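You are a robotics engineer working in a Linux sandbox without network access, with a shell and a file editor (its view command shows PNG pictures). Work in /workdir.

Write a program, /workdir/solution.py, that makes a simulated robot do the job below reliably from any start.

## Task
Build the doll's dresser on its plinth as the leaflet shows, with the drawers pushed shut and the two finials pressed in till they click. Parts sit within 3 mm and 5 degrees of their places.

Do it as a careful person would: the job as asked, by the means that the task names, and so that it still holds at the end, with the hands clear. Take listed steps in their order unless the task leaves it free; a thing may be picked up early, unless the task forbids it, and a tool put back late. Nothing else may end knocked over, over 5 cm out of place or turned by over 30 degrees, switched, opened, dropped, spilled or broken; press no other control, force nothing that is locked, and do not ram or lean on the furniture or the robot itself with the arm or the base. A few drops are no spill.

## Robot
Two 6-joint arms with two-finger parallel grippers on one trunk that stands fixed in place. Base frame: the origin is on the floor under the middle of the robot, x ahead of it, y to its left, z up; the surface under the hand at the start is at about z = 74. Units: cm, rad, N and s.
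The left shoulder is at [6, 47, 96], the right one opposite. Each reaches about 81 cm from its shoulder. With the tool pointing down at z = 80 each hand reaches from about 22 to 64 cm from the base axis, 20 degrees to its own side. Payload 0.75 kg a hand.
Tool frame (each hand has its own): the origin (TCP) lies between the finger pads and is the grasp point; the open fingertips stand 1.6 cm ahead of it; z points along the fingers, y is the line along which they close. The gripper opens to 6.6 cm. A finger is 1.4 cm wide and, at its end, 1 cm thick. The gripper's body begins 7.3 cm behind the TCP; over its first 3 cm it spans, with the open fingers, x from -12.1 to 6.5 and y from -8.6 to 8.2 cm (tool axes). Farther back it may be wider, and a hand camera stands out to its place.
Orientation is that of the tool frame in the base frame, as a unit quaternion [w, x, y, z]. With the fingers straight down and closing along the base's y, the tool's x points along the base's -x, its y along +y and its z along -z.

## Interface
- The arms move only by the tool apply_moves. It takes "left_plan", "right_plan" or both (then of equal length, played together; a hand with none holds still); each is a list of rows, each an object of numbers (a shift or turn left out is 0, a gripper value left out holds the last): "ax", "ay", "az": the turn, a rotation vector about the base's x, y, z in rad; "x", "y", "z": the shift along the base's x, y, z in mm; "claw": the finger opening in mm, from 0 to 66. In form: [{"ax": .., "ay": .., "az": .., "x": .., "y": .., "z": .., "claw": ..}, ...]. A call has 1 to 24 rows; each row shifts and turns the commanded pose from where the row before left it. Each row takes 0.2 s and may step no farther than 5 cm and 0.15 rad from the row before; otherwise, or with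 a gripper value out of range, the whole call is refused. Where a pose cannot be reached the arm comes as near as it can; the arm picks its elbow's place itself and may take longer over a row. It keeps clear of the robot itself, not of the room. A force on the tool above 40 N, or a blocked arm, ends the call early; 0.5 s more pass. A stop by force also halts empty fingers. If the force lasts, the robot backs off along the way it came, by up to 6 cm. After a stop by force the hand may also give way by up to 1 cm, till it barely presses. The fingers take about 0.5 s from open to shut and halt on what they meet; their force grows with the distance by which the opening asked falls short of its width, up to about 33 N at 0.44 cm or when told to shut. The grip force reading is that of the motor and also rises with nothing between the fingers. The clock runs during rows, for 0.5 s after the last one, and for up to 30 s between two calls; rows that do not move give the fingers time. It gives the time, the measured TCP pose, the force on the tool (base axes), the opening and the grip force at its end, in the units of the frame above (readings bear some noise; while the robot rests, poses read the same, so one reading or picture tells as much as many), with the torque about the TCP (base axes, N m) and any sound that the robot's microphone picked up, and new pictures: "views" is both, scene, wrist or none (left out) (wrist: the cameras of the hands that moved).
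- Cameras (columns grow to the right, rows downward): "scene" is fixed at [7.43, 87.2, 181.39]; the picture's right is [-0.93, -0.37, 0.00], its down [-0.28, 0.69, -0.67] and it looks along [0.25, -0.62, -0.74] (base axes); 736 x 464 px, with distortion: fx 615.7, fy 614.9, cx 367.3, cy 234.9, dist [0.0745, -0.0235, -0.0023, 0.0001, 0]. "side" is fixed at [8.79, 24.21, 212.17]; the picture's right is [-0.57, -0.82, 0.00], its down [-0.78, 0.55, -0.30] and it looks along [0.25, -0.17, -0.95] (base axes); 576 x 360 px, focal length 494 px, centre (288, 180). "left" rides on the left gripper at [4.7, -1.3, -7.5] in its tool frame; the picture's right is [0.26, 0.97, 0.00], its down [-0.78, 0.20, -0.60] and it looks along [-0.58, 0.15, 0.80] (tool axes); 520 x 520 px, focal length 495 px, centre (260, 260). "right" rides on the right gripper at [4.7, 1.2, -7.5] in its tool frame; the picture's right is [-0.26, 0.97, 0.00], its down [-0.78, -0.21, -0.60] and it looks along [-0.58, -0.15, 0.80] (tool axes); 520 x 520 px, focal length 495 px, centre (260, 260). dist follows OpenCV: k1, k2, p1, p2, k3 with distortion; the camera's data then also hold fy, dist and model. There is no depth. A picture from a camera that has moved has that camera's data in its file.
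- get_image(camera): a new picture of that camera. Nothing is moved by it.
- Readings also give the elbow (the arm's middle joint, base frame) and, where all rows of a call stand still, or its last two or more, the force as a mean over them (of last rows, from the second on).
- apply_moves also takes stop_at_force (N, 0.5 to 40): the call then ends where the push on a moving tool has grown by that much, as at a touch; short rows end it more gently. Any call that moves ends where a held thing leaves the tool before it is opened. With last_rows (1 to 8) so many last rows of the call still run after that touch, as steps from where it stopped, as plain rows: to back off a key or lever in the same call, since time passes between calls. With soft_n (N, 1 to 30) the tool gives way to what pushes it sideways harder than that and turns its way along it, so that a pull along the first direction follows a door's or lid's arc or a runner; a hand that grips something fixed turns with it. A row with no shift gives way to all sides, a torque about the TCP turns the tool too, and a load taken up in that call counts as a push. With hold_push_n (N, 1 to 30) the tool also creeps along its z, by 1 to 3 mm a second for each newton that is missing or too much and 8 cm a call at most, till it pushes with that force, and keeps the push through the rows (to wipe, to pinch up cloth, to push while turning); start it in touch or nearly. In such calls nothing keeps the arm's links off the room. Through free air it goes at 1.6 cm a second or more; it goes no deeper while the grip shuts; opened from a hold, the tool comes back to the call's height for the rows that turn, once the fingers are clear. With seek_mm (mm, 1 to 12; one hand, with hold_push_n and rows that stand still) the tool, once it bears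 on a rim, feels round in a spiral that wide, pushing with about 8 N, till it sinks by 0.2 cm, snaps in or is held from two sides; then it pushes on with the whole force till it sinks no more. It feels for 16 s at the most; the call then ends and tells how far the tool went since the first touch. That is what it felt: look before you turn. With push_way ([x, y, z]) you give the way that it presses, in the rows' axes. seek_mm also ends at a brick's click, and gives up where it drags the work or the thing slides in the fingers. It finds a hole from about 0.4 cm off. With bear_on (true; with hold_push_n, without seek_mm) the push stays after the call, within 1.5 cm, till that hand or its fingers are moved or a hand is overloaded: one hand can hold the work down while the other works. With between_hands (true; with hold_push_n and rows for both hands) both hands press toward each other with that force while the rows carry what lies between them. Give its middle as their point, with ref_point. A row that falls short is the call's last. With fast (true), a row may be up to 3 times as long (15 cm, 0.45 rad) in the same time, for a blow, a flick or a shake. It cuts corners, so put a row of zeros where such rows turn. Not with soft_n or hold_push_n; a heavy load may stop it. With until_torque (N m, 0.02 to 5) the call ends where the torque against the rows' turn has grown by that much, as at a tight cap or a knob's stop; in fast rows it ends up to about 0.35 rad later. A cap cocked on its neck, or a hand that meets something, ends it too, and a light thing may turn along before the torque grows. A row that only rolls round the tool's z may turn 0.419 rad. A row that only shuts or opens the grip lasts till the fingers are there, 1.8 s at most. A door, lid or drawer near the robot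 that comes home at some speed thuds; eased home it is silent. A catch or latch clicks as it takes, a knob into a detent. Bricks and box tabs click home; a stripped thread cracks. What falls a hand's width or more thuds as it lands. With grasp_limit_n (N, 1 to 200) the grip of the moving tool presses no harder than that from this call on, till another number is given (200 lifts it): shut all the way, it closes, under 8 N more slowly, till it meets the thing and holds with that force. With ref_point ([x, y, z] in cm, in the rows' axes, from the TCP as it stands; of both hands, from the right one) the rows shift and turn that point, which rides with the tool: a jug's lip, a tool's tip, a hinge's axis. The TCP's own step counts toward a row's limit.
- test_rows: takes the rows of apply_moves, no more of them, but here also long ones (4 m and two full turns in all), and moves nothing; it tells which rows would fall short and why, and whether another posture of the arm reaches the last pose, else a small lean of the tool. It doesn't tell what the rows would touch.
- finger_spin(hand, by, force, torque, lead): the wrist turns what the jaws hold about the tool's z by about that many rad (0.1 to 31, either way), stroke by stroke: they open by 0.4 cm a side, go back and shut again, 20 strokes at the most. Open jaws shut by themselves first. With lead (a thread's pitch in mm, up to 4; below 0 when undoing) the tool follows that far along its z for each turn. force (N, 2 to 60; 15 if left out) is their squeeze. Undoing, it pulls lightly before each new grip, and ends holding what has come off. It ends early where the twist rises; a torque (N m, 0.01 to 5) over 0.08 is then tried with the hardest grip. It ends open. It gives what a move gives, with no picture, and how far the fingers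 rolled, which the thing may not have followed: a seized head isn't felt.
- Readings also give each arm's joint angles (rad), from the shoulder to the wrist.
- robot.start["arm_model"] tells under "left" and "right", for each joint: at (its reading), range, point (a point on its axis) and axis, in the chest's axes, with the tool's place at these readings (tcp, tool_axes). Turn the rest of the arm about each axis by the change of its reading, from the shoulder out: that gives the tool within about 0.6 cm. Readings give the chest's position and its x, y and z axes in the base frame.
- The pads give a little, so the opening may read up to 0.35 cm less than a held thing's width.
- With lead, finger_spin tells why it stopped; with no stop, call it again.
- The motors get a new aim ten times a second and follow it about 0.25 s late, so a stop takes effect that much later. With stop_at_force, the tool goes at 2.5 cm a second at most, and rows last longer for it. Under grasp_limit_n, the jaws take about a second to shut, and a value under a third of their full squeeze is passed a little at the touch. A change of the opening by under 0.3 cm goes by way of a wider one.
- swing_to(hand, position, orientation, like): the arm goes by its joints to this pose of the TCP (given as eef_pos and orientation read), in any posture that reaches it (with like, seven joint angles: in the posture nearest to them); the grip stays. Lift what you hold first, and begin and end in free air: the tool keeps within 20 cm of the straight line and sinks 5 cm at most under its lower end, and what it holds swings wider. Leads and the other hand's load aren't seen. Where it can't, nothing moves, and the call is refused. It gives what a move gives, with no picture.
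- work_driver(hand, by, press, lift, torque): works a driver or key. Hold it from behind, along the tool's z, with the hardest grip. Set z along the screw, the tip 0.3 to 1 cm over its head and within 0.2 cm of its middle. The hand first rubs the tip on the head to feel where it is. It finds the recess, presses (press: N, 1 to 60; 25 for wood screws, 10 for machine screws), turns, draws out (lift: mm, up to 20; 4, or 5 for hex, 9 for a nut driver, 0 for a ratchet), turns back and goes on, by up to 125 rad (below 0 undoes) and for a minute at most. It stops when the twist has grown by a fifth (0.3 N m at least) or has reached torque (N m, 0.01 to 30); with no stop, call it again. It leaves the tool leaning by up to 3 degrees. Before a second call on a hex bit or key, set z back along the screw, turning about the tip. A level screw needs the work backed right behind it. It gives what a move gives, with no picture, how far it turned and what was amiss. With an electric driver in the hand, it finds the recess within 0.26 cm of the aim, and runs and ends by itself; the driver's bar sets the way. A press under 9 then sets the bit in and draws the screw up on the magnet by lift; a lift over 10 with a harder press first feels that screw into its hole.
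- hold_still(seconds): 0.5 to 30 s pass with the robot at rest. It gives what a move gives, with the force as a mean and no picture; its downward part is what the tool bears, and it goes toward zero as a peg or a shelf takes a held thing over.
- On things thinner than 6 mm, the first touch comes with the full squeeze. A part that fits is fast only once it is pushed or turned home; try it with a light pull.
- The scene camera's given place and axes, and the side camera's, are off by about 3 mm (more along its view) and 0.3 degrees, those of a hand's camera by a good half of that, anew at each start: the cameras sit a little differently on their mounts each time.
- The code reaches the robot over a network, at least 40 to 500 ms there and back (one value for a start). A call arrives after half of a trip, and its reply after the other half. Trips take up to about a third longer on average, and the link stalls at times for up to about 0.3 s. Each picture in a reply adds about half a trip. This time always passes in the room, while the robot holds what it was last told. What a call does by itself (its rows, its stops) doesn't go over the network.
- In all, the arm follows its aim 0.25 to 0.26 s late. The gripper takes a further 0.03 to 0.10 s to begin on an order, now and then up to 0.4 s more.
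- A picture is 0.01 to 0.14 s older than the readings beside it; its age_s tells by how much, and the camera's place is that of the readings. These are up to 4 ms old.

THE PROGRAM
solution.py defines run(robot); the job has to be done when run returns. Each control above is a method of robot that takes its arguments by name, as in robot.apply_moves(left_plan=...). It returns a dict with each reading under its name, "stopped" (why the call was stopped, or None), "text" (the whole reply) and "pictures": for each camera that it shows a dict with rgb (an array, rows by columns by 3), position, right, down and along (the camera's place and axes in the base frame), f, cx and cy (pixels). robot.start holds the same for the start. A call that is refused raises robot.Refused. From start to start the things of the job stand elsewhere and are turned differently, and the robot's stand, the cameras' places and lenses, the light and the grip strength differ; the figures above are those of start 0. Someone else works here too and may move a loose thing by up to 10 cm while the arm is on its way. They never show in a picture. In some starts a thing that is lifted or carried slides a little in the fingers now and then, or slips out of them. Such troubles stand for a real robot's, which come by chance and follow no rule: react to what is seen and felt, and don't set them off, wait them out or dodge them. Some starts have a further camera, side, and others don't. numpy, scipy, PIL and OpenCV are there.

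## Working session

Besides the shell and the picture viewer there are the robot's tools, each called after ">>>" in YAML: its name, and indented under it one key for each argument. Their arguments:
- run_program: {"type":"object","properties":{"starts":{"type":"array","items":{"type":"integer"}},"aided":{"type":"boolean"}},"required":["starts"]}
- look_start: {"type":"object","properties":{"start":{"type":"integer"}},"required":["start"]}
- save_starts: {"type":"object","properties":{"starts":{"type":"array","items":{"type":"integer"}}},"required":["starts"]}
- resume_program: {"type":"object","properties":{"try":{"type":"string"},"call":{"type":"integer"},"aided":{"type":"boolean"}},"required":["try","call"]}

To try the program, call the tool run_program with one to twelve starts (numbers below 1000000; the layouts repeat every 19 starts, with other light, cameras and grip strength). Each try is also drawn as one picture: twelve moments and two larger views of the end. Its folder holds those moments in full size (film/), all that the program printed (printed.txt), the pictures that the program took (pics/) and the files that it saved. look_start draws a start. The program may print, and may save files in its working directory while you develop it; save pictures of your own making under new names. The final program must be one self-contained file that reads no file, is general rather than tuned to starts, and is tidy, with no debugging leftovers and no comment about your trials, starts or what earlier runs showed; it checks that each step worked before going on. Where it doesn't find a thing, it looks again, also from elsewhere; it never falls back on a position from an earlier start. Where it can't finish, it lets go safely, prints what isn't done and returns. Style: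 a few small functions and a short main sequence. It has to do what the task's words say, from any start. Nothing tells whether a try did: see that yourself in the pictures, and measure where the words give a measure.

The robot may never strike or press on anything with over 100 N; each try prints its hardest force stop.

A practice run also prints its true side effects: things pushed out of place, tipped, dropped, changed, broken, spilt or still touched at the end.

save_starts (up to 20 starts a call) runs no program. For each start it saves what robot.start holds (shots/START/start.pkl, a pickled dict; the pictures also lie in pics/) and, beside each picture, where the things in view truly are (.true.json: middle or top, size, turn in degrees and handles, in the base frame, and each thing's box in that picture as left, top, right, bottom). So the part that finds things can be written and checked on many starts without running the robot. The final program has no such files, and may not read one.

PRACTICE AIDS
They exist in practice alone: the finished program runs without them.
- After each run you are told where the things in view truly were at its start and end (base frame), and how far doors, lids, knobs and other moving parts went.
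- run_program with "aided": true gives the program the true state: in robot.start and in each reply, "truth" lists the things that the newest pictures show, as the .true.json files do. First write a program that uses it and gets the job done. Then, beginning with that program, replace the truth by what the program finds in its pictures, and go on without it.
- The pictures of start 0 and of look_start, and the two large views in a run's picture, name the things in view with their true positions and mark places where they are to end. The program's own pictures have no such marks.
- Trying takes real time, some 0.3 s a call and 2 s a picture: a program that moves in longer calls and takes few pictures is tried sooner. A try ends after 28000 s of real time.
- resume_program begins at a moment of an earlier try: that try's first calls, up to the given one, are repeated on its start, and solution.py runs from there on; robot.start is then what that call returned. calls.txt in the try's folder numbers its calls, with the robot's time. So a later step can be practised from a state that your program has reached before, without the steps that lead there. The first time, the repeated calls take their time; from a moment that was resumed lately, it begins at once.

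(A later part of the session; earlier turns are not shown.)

View /workdir/tmp/a.png

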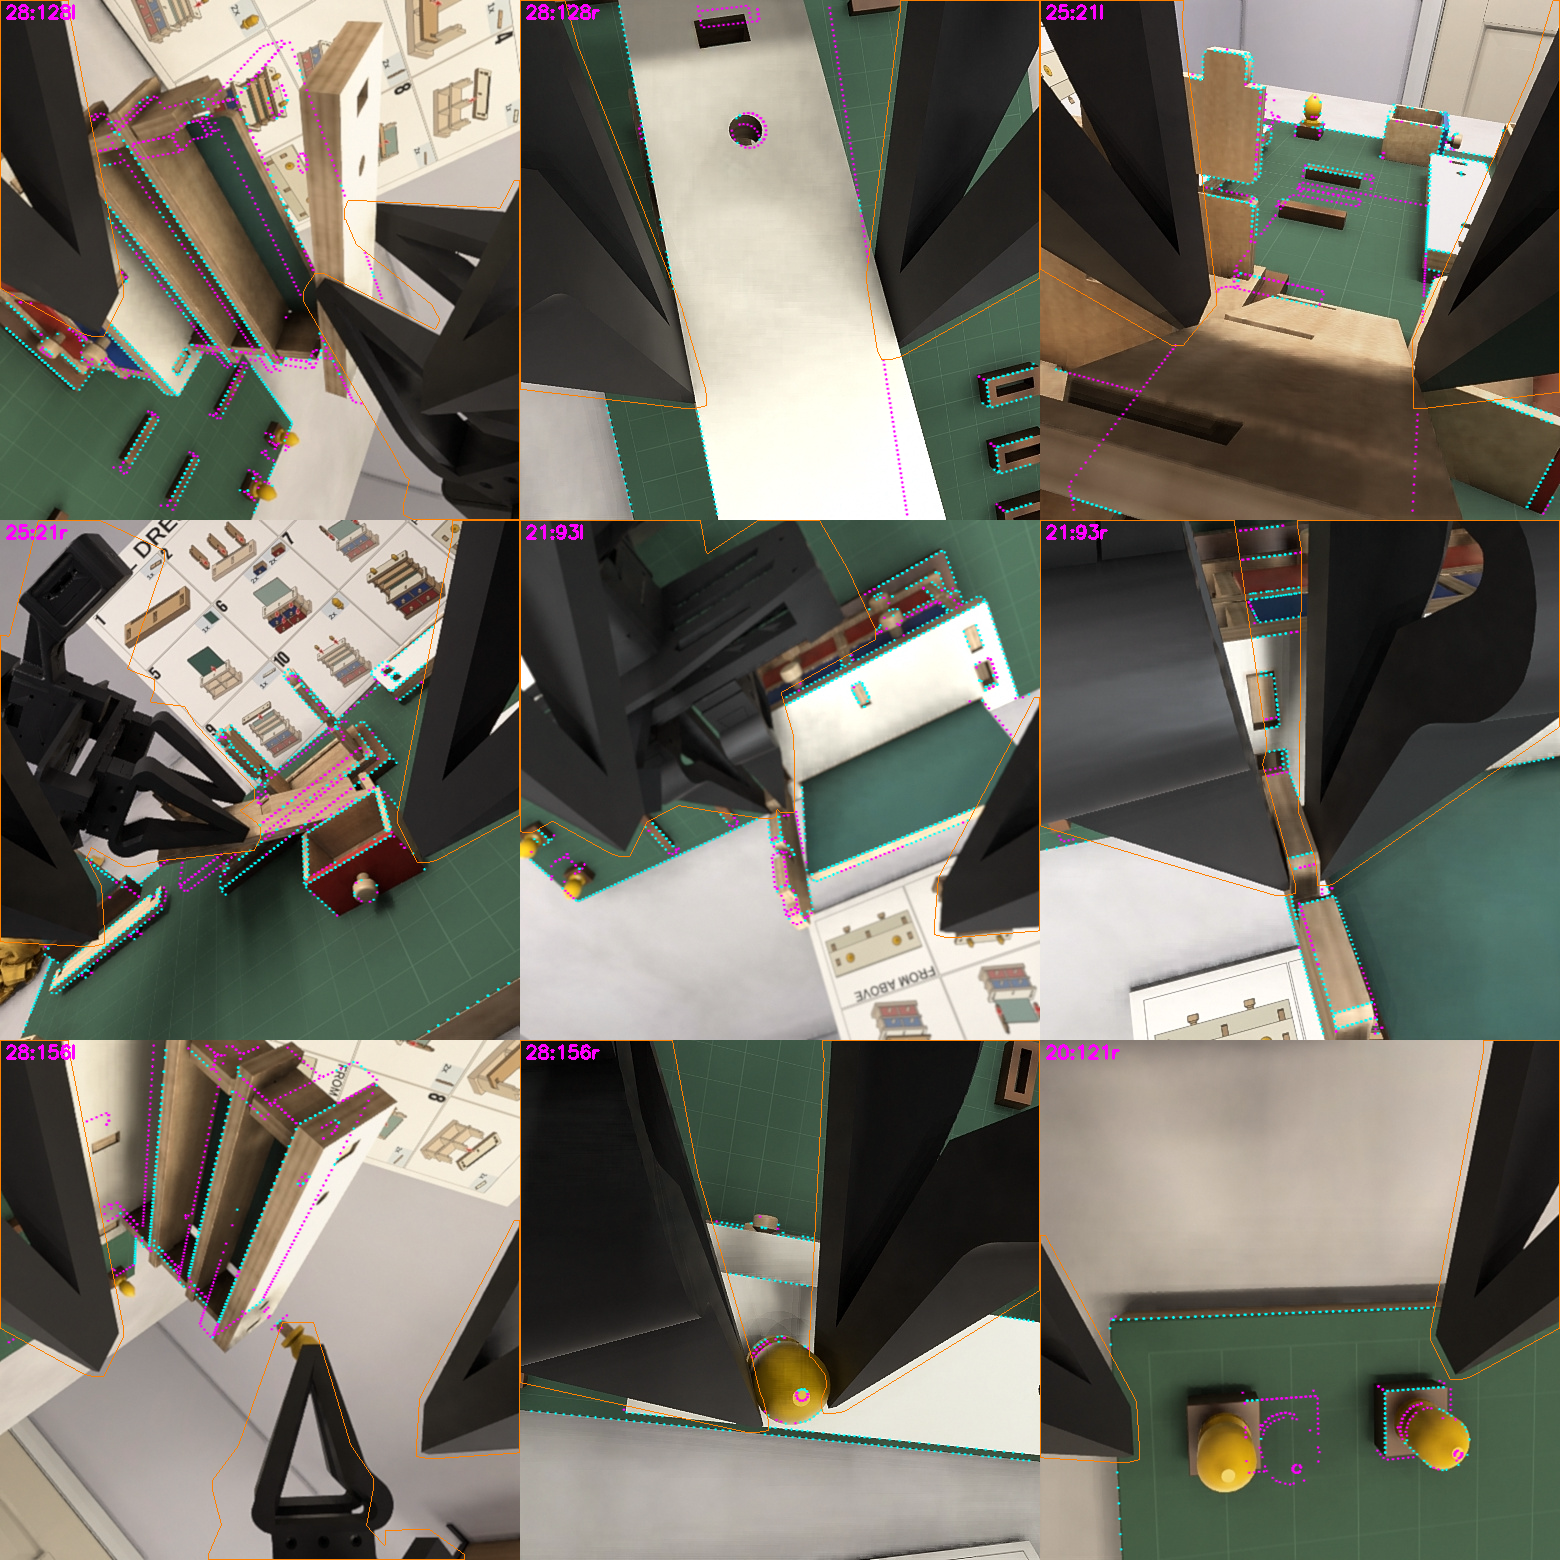

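```bash
cd /workdir && cat > brief.sh <<'E'
#!/bin/bash
# brief.sh RUN fromstep tostep [lines] [regex]
awk -v s="=== STEP $2 " -v e="=== STEP $3 " 'index($0,s){f=1} index($0,e){f=0} f' runs/$1*/log.txt | grep -E "${5:-take|togo|mate |MISHAP|let_go|press|REFOUND|!!|lay_down|hand_over|view_d|search}" | head -${4:-30} | sed -E 's/ +/ /g; s/changed [^t]*//; s/drawer shelf/ds/; s/cupboard side/cs/; s/plate shelf/ps/; s/rack side/rs/; s/^\[([0-9]+) [0-9]+s\]/\1/; s/true-est/T/; s/; the commanded.*//' | cut -c1-${W:-125}
E
chmod +x brief.sh; for s in 20 28; do echo "-- $s"; ./brief.sh 012_start$s 12 14 42; done
```

```text
-- 20
473 take ps at [-17.5 -18.2 1.1] right w2.4 at [ 0. -5. 0.3] z[ 0. 0.67 -0.74] cam[0. 0.7 0.7]
479 hand_over 
481 take ps at [-14.67 -1.55 8.77] left w0.6 at [-0.7 0. 0. ] z[ 0.98 -0.21 0. ] cam[-0.2 -1. 0. ]
497 ps 177/219 togo 3.48 off -33.8 +1.9 +2.8|-0.1 -0.6 +0.9 T -0.5 -0.2 -0.3 yaw 1 tilt 0
504 ps 168/203 togo 1.99 off -19.8 -0.4 +1.1|-0.1 -0.2 -0.0 T -0.5 -0.1 -0.6 yaw 0 tilt 0
509 ps 141/171 togo 1.08 off -10.7 -0.1 +1.2|+0.0 -0.4 -0.1 T +0.2 -0.1 -0.1 yaw 0 tilt 0
509 mate rs [ 0.8 -6.2 13.4] 113/141 off +0.8 +0.2 +0.7|+0.5 +2.3 +0.6 T +0.2 -0.2 -0.7 yaw 0 tilt 3
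512 ps 161/195 togo 1.74 off -17.3 -0.6 +1.9|-0.1 -0.0 -0.0 T +0.0 +0.2 -0.3 yaw 0 tilt 0
518 ps 148/174 togo 0.82 off -7.8 +0.2 +0.1|+0.2 -0.7 +0.2 T +0.2 -0.7 +0.2 yaw 0 tilt 0
521 ps 145/167 togo 0.31 off -2.6 +0.9 +1.2|-0.1 -0.4 -0.0 T +0.1 -0.5 +0.2 yaw 0 tilt 1
521 mate rs [ 0.8 -6.2 13.4] 24/145 off +1.0 -1.0 +0.1|+0.6 +0.6 +0.0 T +3.0 +1.0 +0.9 yaw 0 tilt 6
521 REFOUND rs 24/145 -> 108/142 by +2.2 +1.2 +1.1|-0.4 +4.7 +1.0 T +0.7 -0.1 -0.2 yaw 0 tilt 6
521 REFOUND rs 19/49 -> 33/50 by +2.5 +0.3 +0.5|+0.3 +4.9 +0.6 T +0.3 -0.3 +0.3 yaw 0 tilt 5
521 let_go 
526 ps 212/252 togo 0.41 off -3.8 -0.3 -0.2|-0.1 -0.3 -0.4 T +0.3 +0.0 -0.2 yaw 0 tilt 0
526 press ps 0.0
530 ps 164/201 togo 0.41 off -3.8 -0.3 -0.2|+0.0 -0.3 -0.3 T -0.0 +0.3 -0.2 yaw 0 tilt 0
535 ps 123/161 togo 0.03 off -0.1 -0.1 -0.3|+0.2 -0.1 +0.1 T +0.2 +0.1 -0.1 yaw 0 tilt 0
535 take ps at [ 0.9 21.52 1.1 ] left w2.4 at [0. 5. 0.3] z[ 0. -0.5 -0.87] cam[ 0. -0.9 0.5]
544 hand_over 
550 take ps at [-10.13 -11. 8.49] right w0.6 at [-0.6 0. 0. ] z[0.91 0.41 0. ] cam[-0.4 0.9 0. ]
567 ps 106/155 togo 3.86 off -38.2 +2.2 +1.5|-0.1 -0.3 +0.4 T +0.5 -0.1 -0.0 yaw 0 tilt 0
574 ps 111/157 togo 1.98 off -19.7 +0.3 +0.6|+0.0 -0.1 +0.0 T +0.9 -0.1 -0.1 yaw 0 tilt 1
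574 REFOUND rs 19/24 -> 23/26 by -0.4 +0.1 +0.0|-0.1 +0.2 -0.6 T +0.5 +0.2 -0.1 yaw 0 tilt 0
578 ps 135/144 togo 0.81 off -7.8 +0.1 +0.1|-0.3 -0.0 -0.1 T +0.2 -0.7 -0.6 yaw 0 tilt 1
581 ps 92/102 togo 0.23 off -1.7 -0.4 +0.1|-0.2 +0.1 -0.2 T +1.1 -0.6 +0.1 yaw 0 tilt 1
581 mate rs [ 0.8 6.2 13.4] 60/78 off +1.0 +0.1 +0.6|-0.8 +1.7 -0.4 T +1.0 -1.1 -0.6 yaw 0 tilt 3
581 let_go 
586 ps 172/178 togo 0.27 off -2.0 +0.2 -0.2|-0.2 -0.4 +0.8 T +1.2 -0.1 -0.2 yaw 1 tilt 0
586 press ps 0.0
590 ps 61/149 togo 0.98 off -8.8 +0.3 -0.2|-0.4 -0.3 +0.8 T +7.7 -0.3 -0.5 yaw 1 tilt 0
596 ps 111/115 togo 0.01 off -0.1 +0.1 -0.4|-0.4 -0.2 -0.2 T -0.1 -0.1 -0.2 yaw 0 tilt 0
-- 28
443 take ps at [-17.5 -18.2 1.1] right w2.4 at [ 0. -5. 0.3] z[ 0. 0.67 -0.74] cam[0. 0.7 0.7]
451 hand_over 
453 take ps at [-9.58 -7.72 9.08] left w0.6 at [-0.7 0. 0. ] z[ 0.98 -0.21 0. ] cam[-0.2 -1. 0. ]
471 ps 101/139 togo 3.45 off -33.6 +0.0 +1.9|+0.4 +0.6 -1.2 T -0.9 -0.0 -0.4 yaw -1 tilt 1
477 ps 84/110 togo 2.01 off -19.8 +0.3 -0.1|+0.2 +0.1 -0.5 T -0.7 -0.3 -0.4 yaw 0 tilt 1
483 ps 100/103 togo 0.92 off -9.0 -0.9 +1.1|-0.3 -0.1 -0.1 T -0.3 -0.1 -0.4 yaw 0 tilt 1
486 ps 90/92 togo 0.02 off -0.1 -0.7 +0.7|-0.4 +0.5 -0.3 T -1.2 -0.3 -0.3 yaw 0 tilt 1
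486 REFOUND rs 14/75 -> 51/80 by +2.9 +0.1 +0.5|-0.8 +4.5 -0.0 T +0.2 +0.2 +0.5 yaw 0 tilt 5
486 let_go 
491 ps 121/124 togo 0.20 off -1.7 -0.3 -0.4|+0.1 -0.1 -0.8 T -0.0 +0.4 -0.1 yaw -1 tilt 0
491 press ps 0.0
496 ps 147/179 togo 0.22 off -1.5 -0.3 -0.4|+0.1 -0.0 -0.7 T -0.1 +0.2 -0.1 yaw -1 tilt 0
502 ps 129/160 togo 0.02 off -0.1 -0.0 -0.4|+0.1 -0.2 +0.1 T +0.2 +0.0 -0.1 yaw 0 tilt 0
502 take ps at [ 0.9 21.51 1.1 ] left w2.4 at [0. 5. 0.3] z[ 0. -0.59 -0.81] cam[ 0. -0.8 0.6]
513 hand_over 
516 MISHAP in hand_over the ps is not to be seen in the left hand
518 hand_over 
520 take ps at [-12.06 1.05 10.96] right w0.6 at [-0.6 0. 0. ] z[0.98 0.21 0. ] cam[ 0.2 -1. 0. ]
536 ps 133/158 togo 3.90 off -35.2 -1.0 +1.4|-1.3 +0.0 -3.5 T -0.7 -3.0 -0.9 yaw -3 tilt 0
541 ps 118/175 togo 2.37 off -23.4 +0.4 +0.9|-0.1 -0.5 -0.1 T +0.9 -2.8 -0.6 yaw 1 tilt 1
541 mate rs [ 0.8 -6.2 13.4] 31/42 off +1.3 +0.5 +0.1|-0.4 +1.3 -0.0 T +0.7 -0.5 -0.1 yaw 0 tilt 3
541 mate rs [ 0.8 6.2 13.4] 70/89 off +0.9 +0.0 +0.4|-0.9 +1.9 -0.4 T +0.1 -0.0 -0.4 yaw 0 tilt 3
544 ps 145/160 togo 2.91 off -28.8 -2.2 +1.4|+0.7 -0.3 +0.3 T +0.3 -0.7 -0.8 yaw 0 tilt 1
550 ps 154/182 togo 2.03 off -20.1 +0.3 +0.1|+0.1 -0.1 +0.1 T +0.3 -0.3 +0.4 yaw 0 tilt 1
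555 ps 152/154 togo 1.11 off -11.0 +0.3 +1.2|+0.3 -0.2 -0.1 T +1.3 -0.6 -0.1 yaw 0 tilt 1
555 mate rs [ 0.8 6.2 13.4] 57/83 off +1.4 +0.2 +0.5|-0.6 +1.9 -0.4 T +0.6 -0.2 -0.5 yaw 0 tilt 3
558 ps 136/161 togo 1.80 off -17.6 +0.5 +1.6|+0.4 +0.2 -0.1 T +0.9 -0.5 -1.1 yaw 0 tilt 1
562 ps 149/154 togo 0.98 off -9.2 +0.6 +0.5|+0.1 +0.0 +0.1 T +0.5 -0.8 -0.2 yaw 0 tilt 1
562 mate rs [ 0.8 6.2 13.4] 65/85 off +0.8 +0.3 +0.3|-0.6 +1.3 -0.3 T +0.2 -0.3 -0.3 yaw 0 tilt 2
565 ps 137/171 togo 1.72 off -17.2 +1.4 +0.5|+0.0 +0.1 +0.0 T +0.6 -0.2 -0.9 yaw 0 tilt 1
569 ps 150/157 togo 1.01 off -9.9 +0.3 +0.6|-0.1 -0.2 -0.0 T +0.6 -0.5 -0.4 yaw 0 tilt 1
569 mate rs [ 0.8 -6.2 13.4] 22/32 off +1.2 +0.2 +0.3|-0.1 +1.1 -0.1 T -0.2 -0.2 -0.3 yaw 0 tilt 3
572 ps 129/170 togo 1.71 off -16.8 +0.9 +0.7|-0.1 +0.1 -0.1 T +0.2 -0.9 -1.1 yaw 0 tilt 1
576 ps 150/154 togo 0.86 off -8.6 -0.2 +0.5|+0.3 +0.1 +0.2 T +0.1 +0.0 -0.2 yaw 0 tilt 1
576 REFOUND rs 7/76 -> 68/86 by +3.8 +0.2 +0.8|-0.1 +5.2 -0.8 T -0.1 -0.5 +0.1 yaw 0 tilt 5
579 ps 139/173 togo 1.47 off -14.7 +0.3 +0.1|+0.1 +0.2 +0.1 T -0.9 -0.7 -0.4 yaw 0 tilt 1
579 mate rs [ 0.8 6.2 13.4] 58/75 off -1.2 -0.5 -0.3|+0.4 -1.4 -0.2 T -1.8 +0.5 +1.3 yaw 0 tilt 3
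584 ps 150/161 togo 0.90 off -8.9 -0.6 +1.1|+0.0 -0.5 +0.0 T -1.3 +0.5 +0.4 yaw 0 tilt 1
584 REFOUND rs 1/42 -> 32/35 by +3.5 -0.3 +1.2|-0.2 +5.8 -0.0 T -0.5 +0.3 -0.2 yaw 0 tilt 5
584 REFOUND rs 7/78 -> 70/93 by +4.7 +0.9 +1.9|-0.2 +7.2 -0.5 T +0.1 -1.1 -0.9 yaw 0 tilt 7
587 ps 155/186 togo 1.96 off -19.4 +0.3 +1.1|+0.1 +0.4 -0.1 T +0.2 -1.2 -0.8 yaw 0 tilt 1
587 REFOUND rs 6/49 -> 43/46 by -3.0 -1.3 -0.1|+0.5 -1.9 -0.4 T -0.8 +1.7 +0.8 yaw -1 tilt 4
```

```bash
cd /workdir && ls && wc -l src/*.py && cat src/a_math.py src/b_shapes.py src/c_things.py
```

```text
an1.py
an2.py
an3.py
ba.py
bench.py
brief.sh
build.py
crop.py
dev
dims.py
ed.py
fake.py
fing.py
kin.py
lg.sh
lib.py
mksurvey.py
model0.py
pics
resume.py
runs
shots
show.py
solution.py
src
start0
survey1.py
tmp
tools.py
vis0.py
   64 src/a_math.py
  201 src/b_shapes.py
   93 src/c_things.py
  191 src/d_arm.py
  241 src/e_vision.py
  203 src/f_cell.py
  180 src/g_room.py
  222 src/h_plan.py
  307 src/i_skills.py
  151 src/j_main.py
 1853 total
"""Builds the doll's dresser. Units: cm, rad, N. Poses are 4 x 4 matrices in the kit's frame:
origin on the mat under the plinth, x towards the dresser's back, y to the left, z up."""
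import collections
import contextlib
import functools
import itertools

import cv2
import numpy as np
from scipy.linalg import block_diag
from scipy.sparse.csgraph import dijkstra
from scipy.spatial.transform import Rotation

inv, norm = np.linalg.inv, np.linalg.norm
X, Y, Z = np.eye(3)
dice = np.random.default_rng(0)


class Mishap(Exception):
    """A step went otherwise than planned; it is begun again from what the cameras show."""


# ---------------------------------------------------------------- poses

def pose(at=(0, 0, 0), axes=np.eye(3)):
    T = np.zeros(np.broadcast_shapes(np.shape(at)[:-1], np.shape(axes)[:-2]) + (4, 4))
    T[..., :3, :3], T[..., :3, 3], T[..., 3, 3] = axes, at, 1
    return T


def shift(x=0, y=0, z=0):
    return pose((x, y, z))


def rotation(axis, angle):
    cross, angle = np.cross(np.eye(3), axis), np.asarray(angle)[..., None, None]
    return np.eye(3) + np.sin(angle) * cross + (1 - np.cos(angle)) * (cross @ cross)


def turn(axis, degrees):
    return pose(axes=rotation(axis, np.radians(degrees)))


def moved(T, step):
    """T shifted by step[:3] and turned about its own origin by the rotation vector step[3:]."""
    return pose(T[:3, 3] + step[:3], Rotation.from_rotvec(step[3:]).as_matrix() @ T[:3, :3])


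def step_to(A, B):
    """The step for which moved(A, step) is B."""
    return np.r_[B[:3, 3] - A[:3, 3], Rotation.from_matrix(B[:3, :3] @ A[:3, :3].T).as_rotvec()]


def place(T, points):
    return np.asarray(points) @ np.swapaxes(T[..., :3, :3], -1, -2) + (T[:, None, :3, 3] if T.ndim > 2 else T[:3, 3])


def unit(v):
    return v / np.maximum(norm(v, axis=-1, keepdims=True), 1e-9)


def spread(*sigmas):
    return np.diag(np.square(sigmas, dtype=float))



# ---------------------------------------------------------------- shapes

WOOD, WHITE, BROWN, GREEN, TEAL, RED, BLUE, GOLD, BLACK, PALE = np.array([
    (240, 205, 155), (250, 245, 230), (115, 75, 52), (72, 112, 80), (85, 150, 140),
    (175, 56, 48), (66, 100, 180), (235, 180, 30), (40, 38, 40), (215, 205, 200)], float)
POSTS = (-6.2, 0, 6.2)


def rectangle(x, y, half_x, half_y):
    return [(x + a * half_x, y + b * half_y) for a, b in ((-1, -1), (1, -1), (1, 1), (-1, 1))]


def circle(x, y, radius):
    return [(x + radius * np.cos(a), y + radius * np.sin(a)) for a in np.arange(12) * np.pi / 6]


def bevelled(corners):
    """An outline in which each corner given as (x, y, bevel) is cut off."""
    xy = np.array([c[:2] for c in corners], float)
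    outline = []
    for corner, here, before, after in zip(corners, xy, np.roll(xy, 1, 0), np.roll(xy, -1, 0)):
        outline += [here + corner[2] * unit(p - here) for p in (before, after)] if len(corner) > 2 else [here]
    return outline


def ring(outline, z):
    return np.c_[np.array(outline, float), np.full(len(outline), z)]


def band(low, high, colour):
    """The faces between two rings. A face is (its rings, its colour)."""
    return [([np.array([low[i - 1], low[i], high[i], high[i - 1]])], colour) for i in range(len(low))]


def board(corners, z0, z1, colour=WOOD, top=None, bottom=None, holes=()):
    """The faces of an outline raised from z0 to z1. A hole is (outline, upper bevel, lower bevel)."""
    outline = bevelled(corners)
    faces = band(ring(outline, z0), ring(outline, z1), colour)
    upper, lower = [ring(outline, z1)], [ring(outline, z0)[::-1]]
    for hole, above, below in holes:
        hole = np.array(hole)[::-1]
        rings = [ring(hole + wider * np.sign(hole - hole.mean(0)), z)
                 for wider, z in ((below, z0), (0, z0 + below), (0, z1 - above), (above, z1))]
        for low, high, shade in zip(rings, rings[1:], (.8, .55, .8)):
            faces += band(low, high, colour * shade) if high[0, 2] > low[0, 2] else []
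        upper.append(rings[-1])
        lower.append(rings[0][::-1])
    return faces + [(upper, colour if top is None else top), (lower, colour if bottom is None else bottom)]


def turned_on_lathe(profile, colour):
    rings = [ring(circle(0, 0, radius), z) for z, radius in profile]
    faces = [face for low, high in zip(rings, rings[1:]) for face in band(low, high, colour)]
    return faces + [([rings[0][::-1]], colour), ([rings[-1]], colour)]


def placed_faces(T, faces):
    return [([place(T, r) for r in rings], colour) for rings, colour in faces]


def box_faces(box, colour, top=None):
    x0, x1, y0, y1, z0, z1 = box
    return board([(x0, y0), (x1, y0), (x1, y1), (x0, y1)], z0, z1, colour, top)


def centred(x, y, half_x, half_y, z0, z1):
    return x - half_x, x + half_x, y - half_y, y + half_y, z0, z1


def skin(box, spacing):
    """Points all over the surface of a box (x0, x1, y0, y1, z0, z1)."""
    low, high = np.reshape(box, (3, 2)).T
    steps = [np.linspace(a, b, int(np.ceil((b - a) / spacing)) + 1) for a, b in zip(low, high)]
    points = np.array(list(itertools.product(*steps)))
    return points[(np.isclose(points, low) | np.isclose(points, high)).any(1)]


class Shape:
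    """Flat coloured faces for the cameras, and boxes for the planner."""

    def __init__(self, faces, boxes=()):
        self.rings = [rings for rings, _ in faces]
        self.colours = np.array([colour for _, colour in faces])
        self.normals = unit(np.array([np.cross(r[0], np.roll(r[0], -1, 0)).sum(0) for r in self.rings]))
        self.anchors = np.array([r[0][0] for r in self.rings])
        self.starts = np.vstack([r for rings in self.rings for r in rings])
        self.ends = np.vstack([np.roll(r, -1, 0) for rings in self.rings for r in rings])
        self.face_of = np.concatenate([np.full(len(r), i) for i, rings in enumerate(self.rings) for r in rings])
        self.low, self.high = self.starts.min(0), self.starts.max(0)
        self.boxes = np.reshape(boxes, (-1, 3, 2)).astype(float)

    def points(self):
        return np.vstack([skin(box, 1) for box in self.boxes])


def block_shape(colour, *boxes):
    return Shape([face for box in boxes for face in box_faces(box, colour)], boxes)


def notch(at, mouth, half=.33):
    return [(mouth, at + half, .15), (0, at + half), (0, at - half), (mouth, at - half, .15)]


def upright_shape(depth, height, foot, head, notches):
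    """A side: half its depth and height, the spans of its two tenons, the heights of its notches."""
    tip = height + .9
    corners = [(-depth, -height), (foot[0], -height), (foot[0], -tip, .15), (foot[1], -tip, .15),
               (foot[1], -height), (depth, -height), (depth, height), (head[1], height), (head[1], tip, .15),
               (head[0], tip, .15), (head[0], height), (-depth, height)]
    corners += [corner for at in notches for corner in notch(at, -depth, .345)]
    boxes = [centred(0, 0, depth, .3, -height, height), (*foot, -.3, .3, -tip, 0), (*head, -.3, .3, 0, tip)]
    return Shape(placed_faces(turn(X, 90), board(corners, -.3, .3)), boxes)


def shelf_shape(depth, notches):
    corners = [(-depth, -7.1), (depth, -7.1)] + [c for at in notches for c in notch(at, depth)[::-1]]
    return Shape(board(corners + [(depth, 7.1), (-depth, 7.1)], -.3, .3), [centred(0, 0, depth, 7.1, -.3, .3)])


def slab_shape(depth, length, height, top, holes):
    return Shape(board(rectangle(0, 0, depth, length), -height, height, top=top, holes=holes),
                 [centred(0, 0, depth, length, -height, height)])


def drawer_shape(colour):
    front, floor = centred(-1.4, 0, .2, 2.75, -1.53, 1.53), centred(.7, 0, 1.9, 2.45, -1.53, -1.23)
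    outline = [(-1.2, -2.75), (2.9, -2.75, .2), (2.9, 2.75, .2), (-1.2, 2.75)]
    walls = board(outline + [(-1.2, 2.45), (2.6, 2.45), (2.6, -2.45), (-1.2, -2.45)], -1.53, 1.53)
    knob = turned_on_lathe([(-2.85, .45), (-2.8, .56), (-2.68, .64), (-2.3, .64), (-2.18, .5), (-2.18, .3), (-1.6, .3)], WOOD)
    boxes = [front, floor, (2.6, 2.9, -2.75, 2.75, -1.53, 1.53), centred(-2.25, 0, .65, .65, -.65, .65)]
    boxes += [centred(.85, y, 2.05, .15, -1.53, 1.53) for y in (-2.6, 2.6)]
    return Shape(box_faces(front, colour) + walls + box_faces(floor, .7 * WOOD) + placed_faces(turn(Y, 90), knob),
                 boxes)


def panel_shape():
    corners = [(*corner, .15) for corner in rectangle(0, 0, 8.5, 5.5)]
    return Shape(placed_faces(turn(Y, 90), board(corners, -.25, .25, top=TEAL, bottom=TEAL)),
                 [centred(0, 0, .25, 5.5, -8.5, 8.5)])


def finial_shape():
    profile = [(-1.6, .28), (-.7, .28), (-.7, .7), (-.4, .7), (-.3, .45), (0, .7), (.9, .7), (1.3, .45), (1.6, .1)]
    return Shape(turned_on_lathe(profile, GOLD), [centred(0, 0, .65, .65, -.7, 1.5), centred(0, 0, .28, .28, -1.6, 0)])


def mat_shape():
    """The mat with the tray and the holders that are fixed to it."""
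    mat = (-21, 9, -34, 34, -1.8, 0)
    holders = [centred(0, 0, 3.73, 7.92, 0, .78), centred(6.8, 25.5, .87, 6.13, 0, 2.18)]
    holders += [centred(-16.5, y, 1.95, .95, 0, 1.1) for y in (12.5, 17.2, 21.9)]
    holders += [centred(-16.6, y, 1.35, .95, 0, 1.1) for y in (27, 31.5)]
    holders += [centred(x, -30.8, 1, 1, 0, 1.1) for x in (.5, 4.45)]
    holders += [centred(x, y + side, depth, .4, 0, .8) for side in (-3.2, 3.2) for x, y, depth in (
        (-17.5, -18.2, 1.2), (-11, -18.2, 1.85), (-3.5, -18.2, 2.25), (5.2, -18.2, 2.9), (.9, 21.5, 1.2))]
    return Shape(box_faces(mat, .7 * WOOD, GREEN) + [f for box in holders for f in box_faces(box, BROWN)],
                 [mat] + holders)


def finger_ring(z):
    """The corners of a finger's section at z in the tool's frame; y counts from where it touches a held thing."""
    x0, x1, y0, y1 = [np.interp(z, (-7.3, -4.8, -3.6, 1.64), column) for column in (
        (-2.3, -3, -2.05, -.16), (1.9, 2.6, 1.82, .835), (.55, .55, .52, 0), (2.9, 2.9, 2.68, .207))]
    return ring([(x0, y0), (x1, y0), (x1, y1), (x0, y1)], z)


def finger_shape(side, *heights):
    rings = [(finger_ring(z) * (1, side, 1))[::side] for z in heights]
    faces = [face for low, high in zip(rings, rings[1:]) for face in band(low, high, BLACK)]
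    return Shape(faces + [([rings[-1]], BLACK)])


GROOVE = rectangle(2.235, 0, .28, 5.53)
SHAPES = {
    "mat": mat_shape(),
    "plinth": slab_shape(2.9, 7.1, .7, WOOD, [(rectangle(-.5, y, 1.32, .32), .11, 0) for y in POSTS]
                         + [(GROOVE, .11, 0)]),
    "cupboard side": upright_shape(2.25, 3.5, (-1.45, 1.15), (-1.75, -.35), [.025]),
    "drawer shelf": shelf_shape(2.25, POSTS),
    "worktop": slab_shape(2.9, 7.3, .5, WHITE, [(rectangle(-1.4, y, .72, .32), 0, .11) for y in POSTS]
                          + [(rectangle(.8, y, .72, .32), .11, 0) for y in POSTS[::2]] + [(GROOVE, .11, 0)]),
    "back panel": panel_shape(),
    "red drawer": drawer_shape(RED),
    "blue drawer": drawer_shape(BLUE),
    "rack side": upright_shape(1.2, 4, (-.7, .7), (-.5, .5), [1.55, -1.25]),
    "plate shelf": shelf_shape(1.2, POSTS[::2]),
    "cornice": slab_shape(1.85, 7.3, .5, WHITE, [(rectangle(0, y, .52, .32), 0, .11) for y in POSTS[::2]]
                          + [(circle(0, y, .32), 0, 0) for y in (-4, 4)]),
    "finial": finial_shape(),
    "table": block_shape(PALE, (-24, 40, -55, 55, -8, -1.8)),
    "leaflet": block_shape(PALE, (0, 30, -37, 17, 0, 40)),
    "platform": block_shape(BLACK, (-30, 19, -65, 65, 60, 83.5)),
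    "hand": block_shape(BLACK, (-3.1, 3, -7.8, 7.8, -9.8, -7.3), (-11.7, 2, -3, 3, -13.5, -9.1),
                        (-3.5, 3.5, -3.5, 3.5, -23, -13), (4.5, 6.1, -2.2, 2.2, -9, -7.7)),
    **{("fingertip", side): finger_shape(side, -1.5, 1.64) for side in (-1, 1)},
    **{("finger", side): finger_shape(side, -7.3, -4.8, -3.6, -1.5) for side in (-1, 1)},
}


# ---------------------------------------------------------------- things and steps

IN_PLACE = spread(.07, .07, .05, .015, .015, .012)
IN_HOLDER = spread(.12, .12, .03, .02, .015, .02)
ON_MAT = spread(.5, .5, .04, .015, .015, .12)
LET_GO = spread(.2, .2, .2, .04, .04, .04)
GRIPPED = spread(.2, .06, .2, .02, .06, .02)
ASKEW = spread(.6, .3, .6, .15, .15, .15)


class Thing:
    """Its pose is in the kit's frame or, while an arm holds it, in that tool's.
    Before each look it is believed to be at home, with the covariance doubt."""

    def __init__(self, name, at, doubt=None, holder=None):
        self.name, self.goal, self.width, self.redness = name, None, None, 0
        self.edges_in_view = self.edges_found = 0
        self.expect(at, doubt, holder)

    def expect(self, at, doubt, holder=None):
        self.pose, self.home, self.doubt, self.holder = at, at, doubt, holder

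    @property
    def shape(self):
        return SHAPES[self.name]

    @property
    def where(self):
        return self.holder.where @ self.pose if self.holder else self.pose

    @property
    def enough_edges(self):
        return min(20, 2.7 * norm(self.shape.high - self.shape.low))

    @property
    def seen(self):
        return self.edges_found > max(.6 * self.enough_edges, .45 * self.edges_in_view)

    @property
    def clearly_seen(self):
        return self.edges_found > max(self.enough_edges, .62 * self.edges_in_view)

    @property
    def missed(self):
        return self.edges_in_view > 1.5 * self.enough_edges and self.edges_found < .35 * self.edges_in_view

    @property
    def merit(self):
        return 3 * self.edges_found - self.edges_in_view

    def fits_better_than(self, other):
        shares = [thing.edges_found / (thing.edges_in_view + 4) for thing in (self, other)]
        return self.merit > other.merit + self.enough_edges / 2 and shares[0] > shares[1]

    def overlaps(self, other):
        points = place(inv(other.where) @ self.where, self.shape.points)
        return ((points > other.shape.low - .1) & (points < other.shape.high + .1)).all(1).mean() > .3

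    def twists(self):
        return np.kron(np.eye(2), self.holder.where[:3, :3] if self.holder else np.eye(3))

    def from_home(self):
        return step_to(self.home, self.pose)

    def nudge(self, step):
        self.pose = moved(self.pose, step)


HOLDERS = [("plinth", 0, 0, .7), ("drawer shelf", -3.5, -18.2, 1.1), ("worktop", 5.2, -18.2, 1.3),
           ("back panel", 6.8, 25.5, 8.5), ("cornice", -11, -18.2, 1.3),
           *[("cupboard side", -16.35, y, 4.6) for y in (12.5, 17.2, 21.9)],
           *[("rack side", -16.6, y, 5.1) for y in (27, 31.5)],
           *[("plate shelf", x, y, 1.1) for x, y in ((-17.5, -18.2), (.9, 21.5))],
           *[("finial", x, -30.8, 1.8) for x in (.5, 4.45)]]
DRAWERS = ["red drawer", "blue drawer"]
KIT = collections.Counter([name for name, *_ in HOLDERS] + 2 * DRAWERS)

# A part goes in along `way` and meets its mates at each gate, a distance before its goal.
# The fingers let go `short` of the goal; a fingertip can push it home at `spot` on the part.
Step = collections.namedtuple("Step", "name goal way mates gates spot force short", defaults=(3, 0))
STEPS = [
    *[Step("cupboard side", shift(-.35, y, 4.9), -Z, "plinth", [.9], (.8, 0, 3.5)) for y in POSTS],
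    Step("drawer shelf", shift(-.35, 0, 4.92), X, "cupboard side", [4.5, 2.25], (-2.25, 1.2, 0), 0, 1.3),
    Step("worktop", shift(0, 0, 8.9), -Z, "cupboard side", [.9], (0, 0, .5)),
    Step("back panel", shift(2.235, 0, 8.9), -Z, "worktop", [9, 4.8, 1], (0, 0, 8.5), 2),
    *[Step(name, shift(-.95, y, z), X, "cupboard side", [4.55], (-2.85, 0, 0), 0, 1.8)
      for name, z in (("red drawer", 2.93), ("blue drawer", 6.75)) for y in (-3.1, 3.1)],
    *[Step("rack side", shift(.8, y, 13.4), -Z, "worktop", [.9], (0, 0, 4.9)) for y in POSTS[::2]],
    *[Step("plate shelf", shift(.8, 0, z), X, "rack side", [2.4, 1.2], (-1.2, 0, 0), 0) for z in (12.15, 14.95)],
    Step("cornice", shift(.8, 0, 17.9), -Z, "rack side", [.9], (0, 0, .5)),
    *[Step("finial", shift(.8, y, 19.1), -Z, "cornice", [.9], (0, 0, 1.6), 8) for y in (-4, 4)],
]
```

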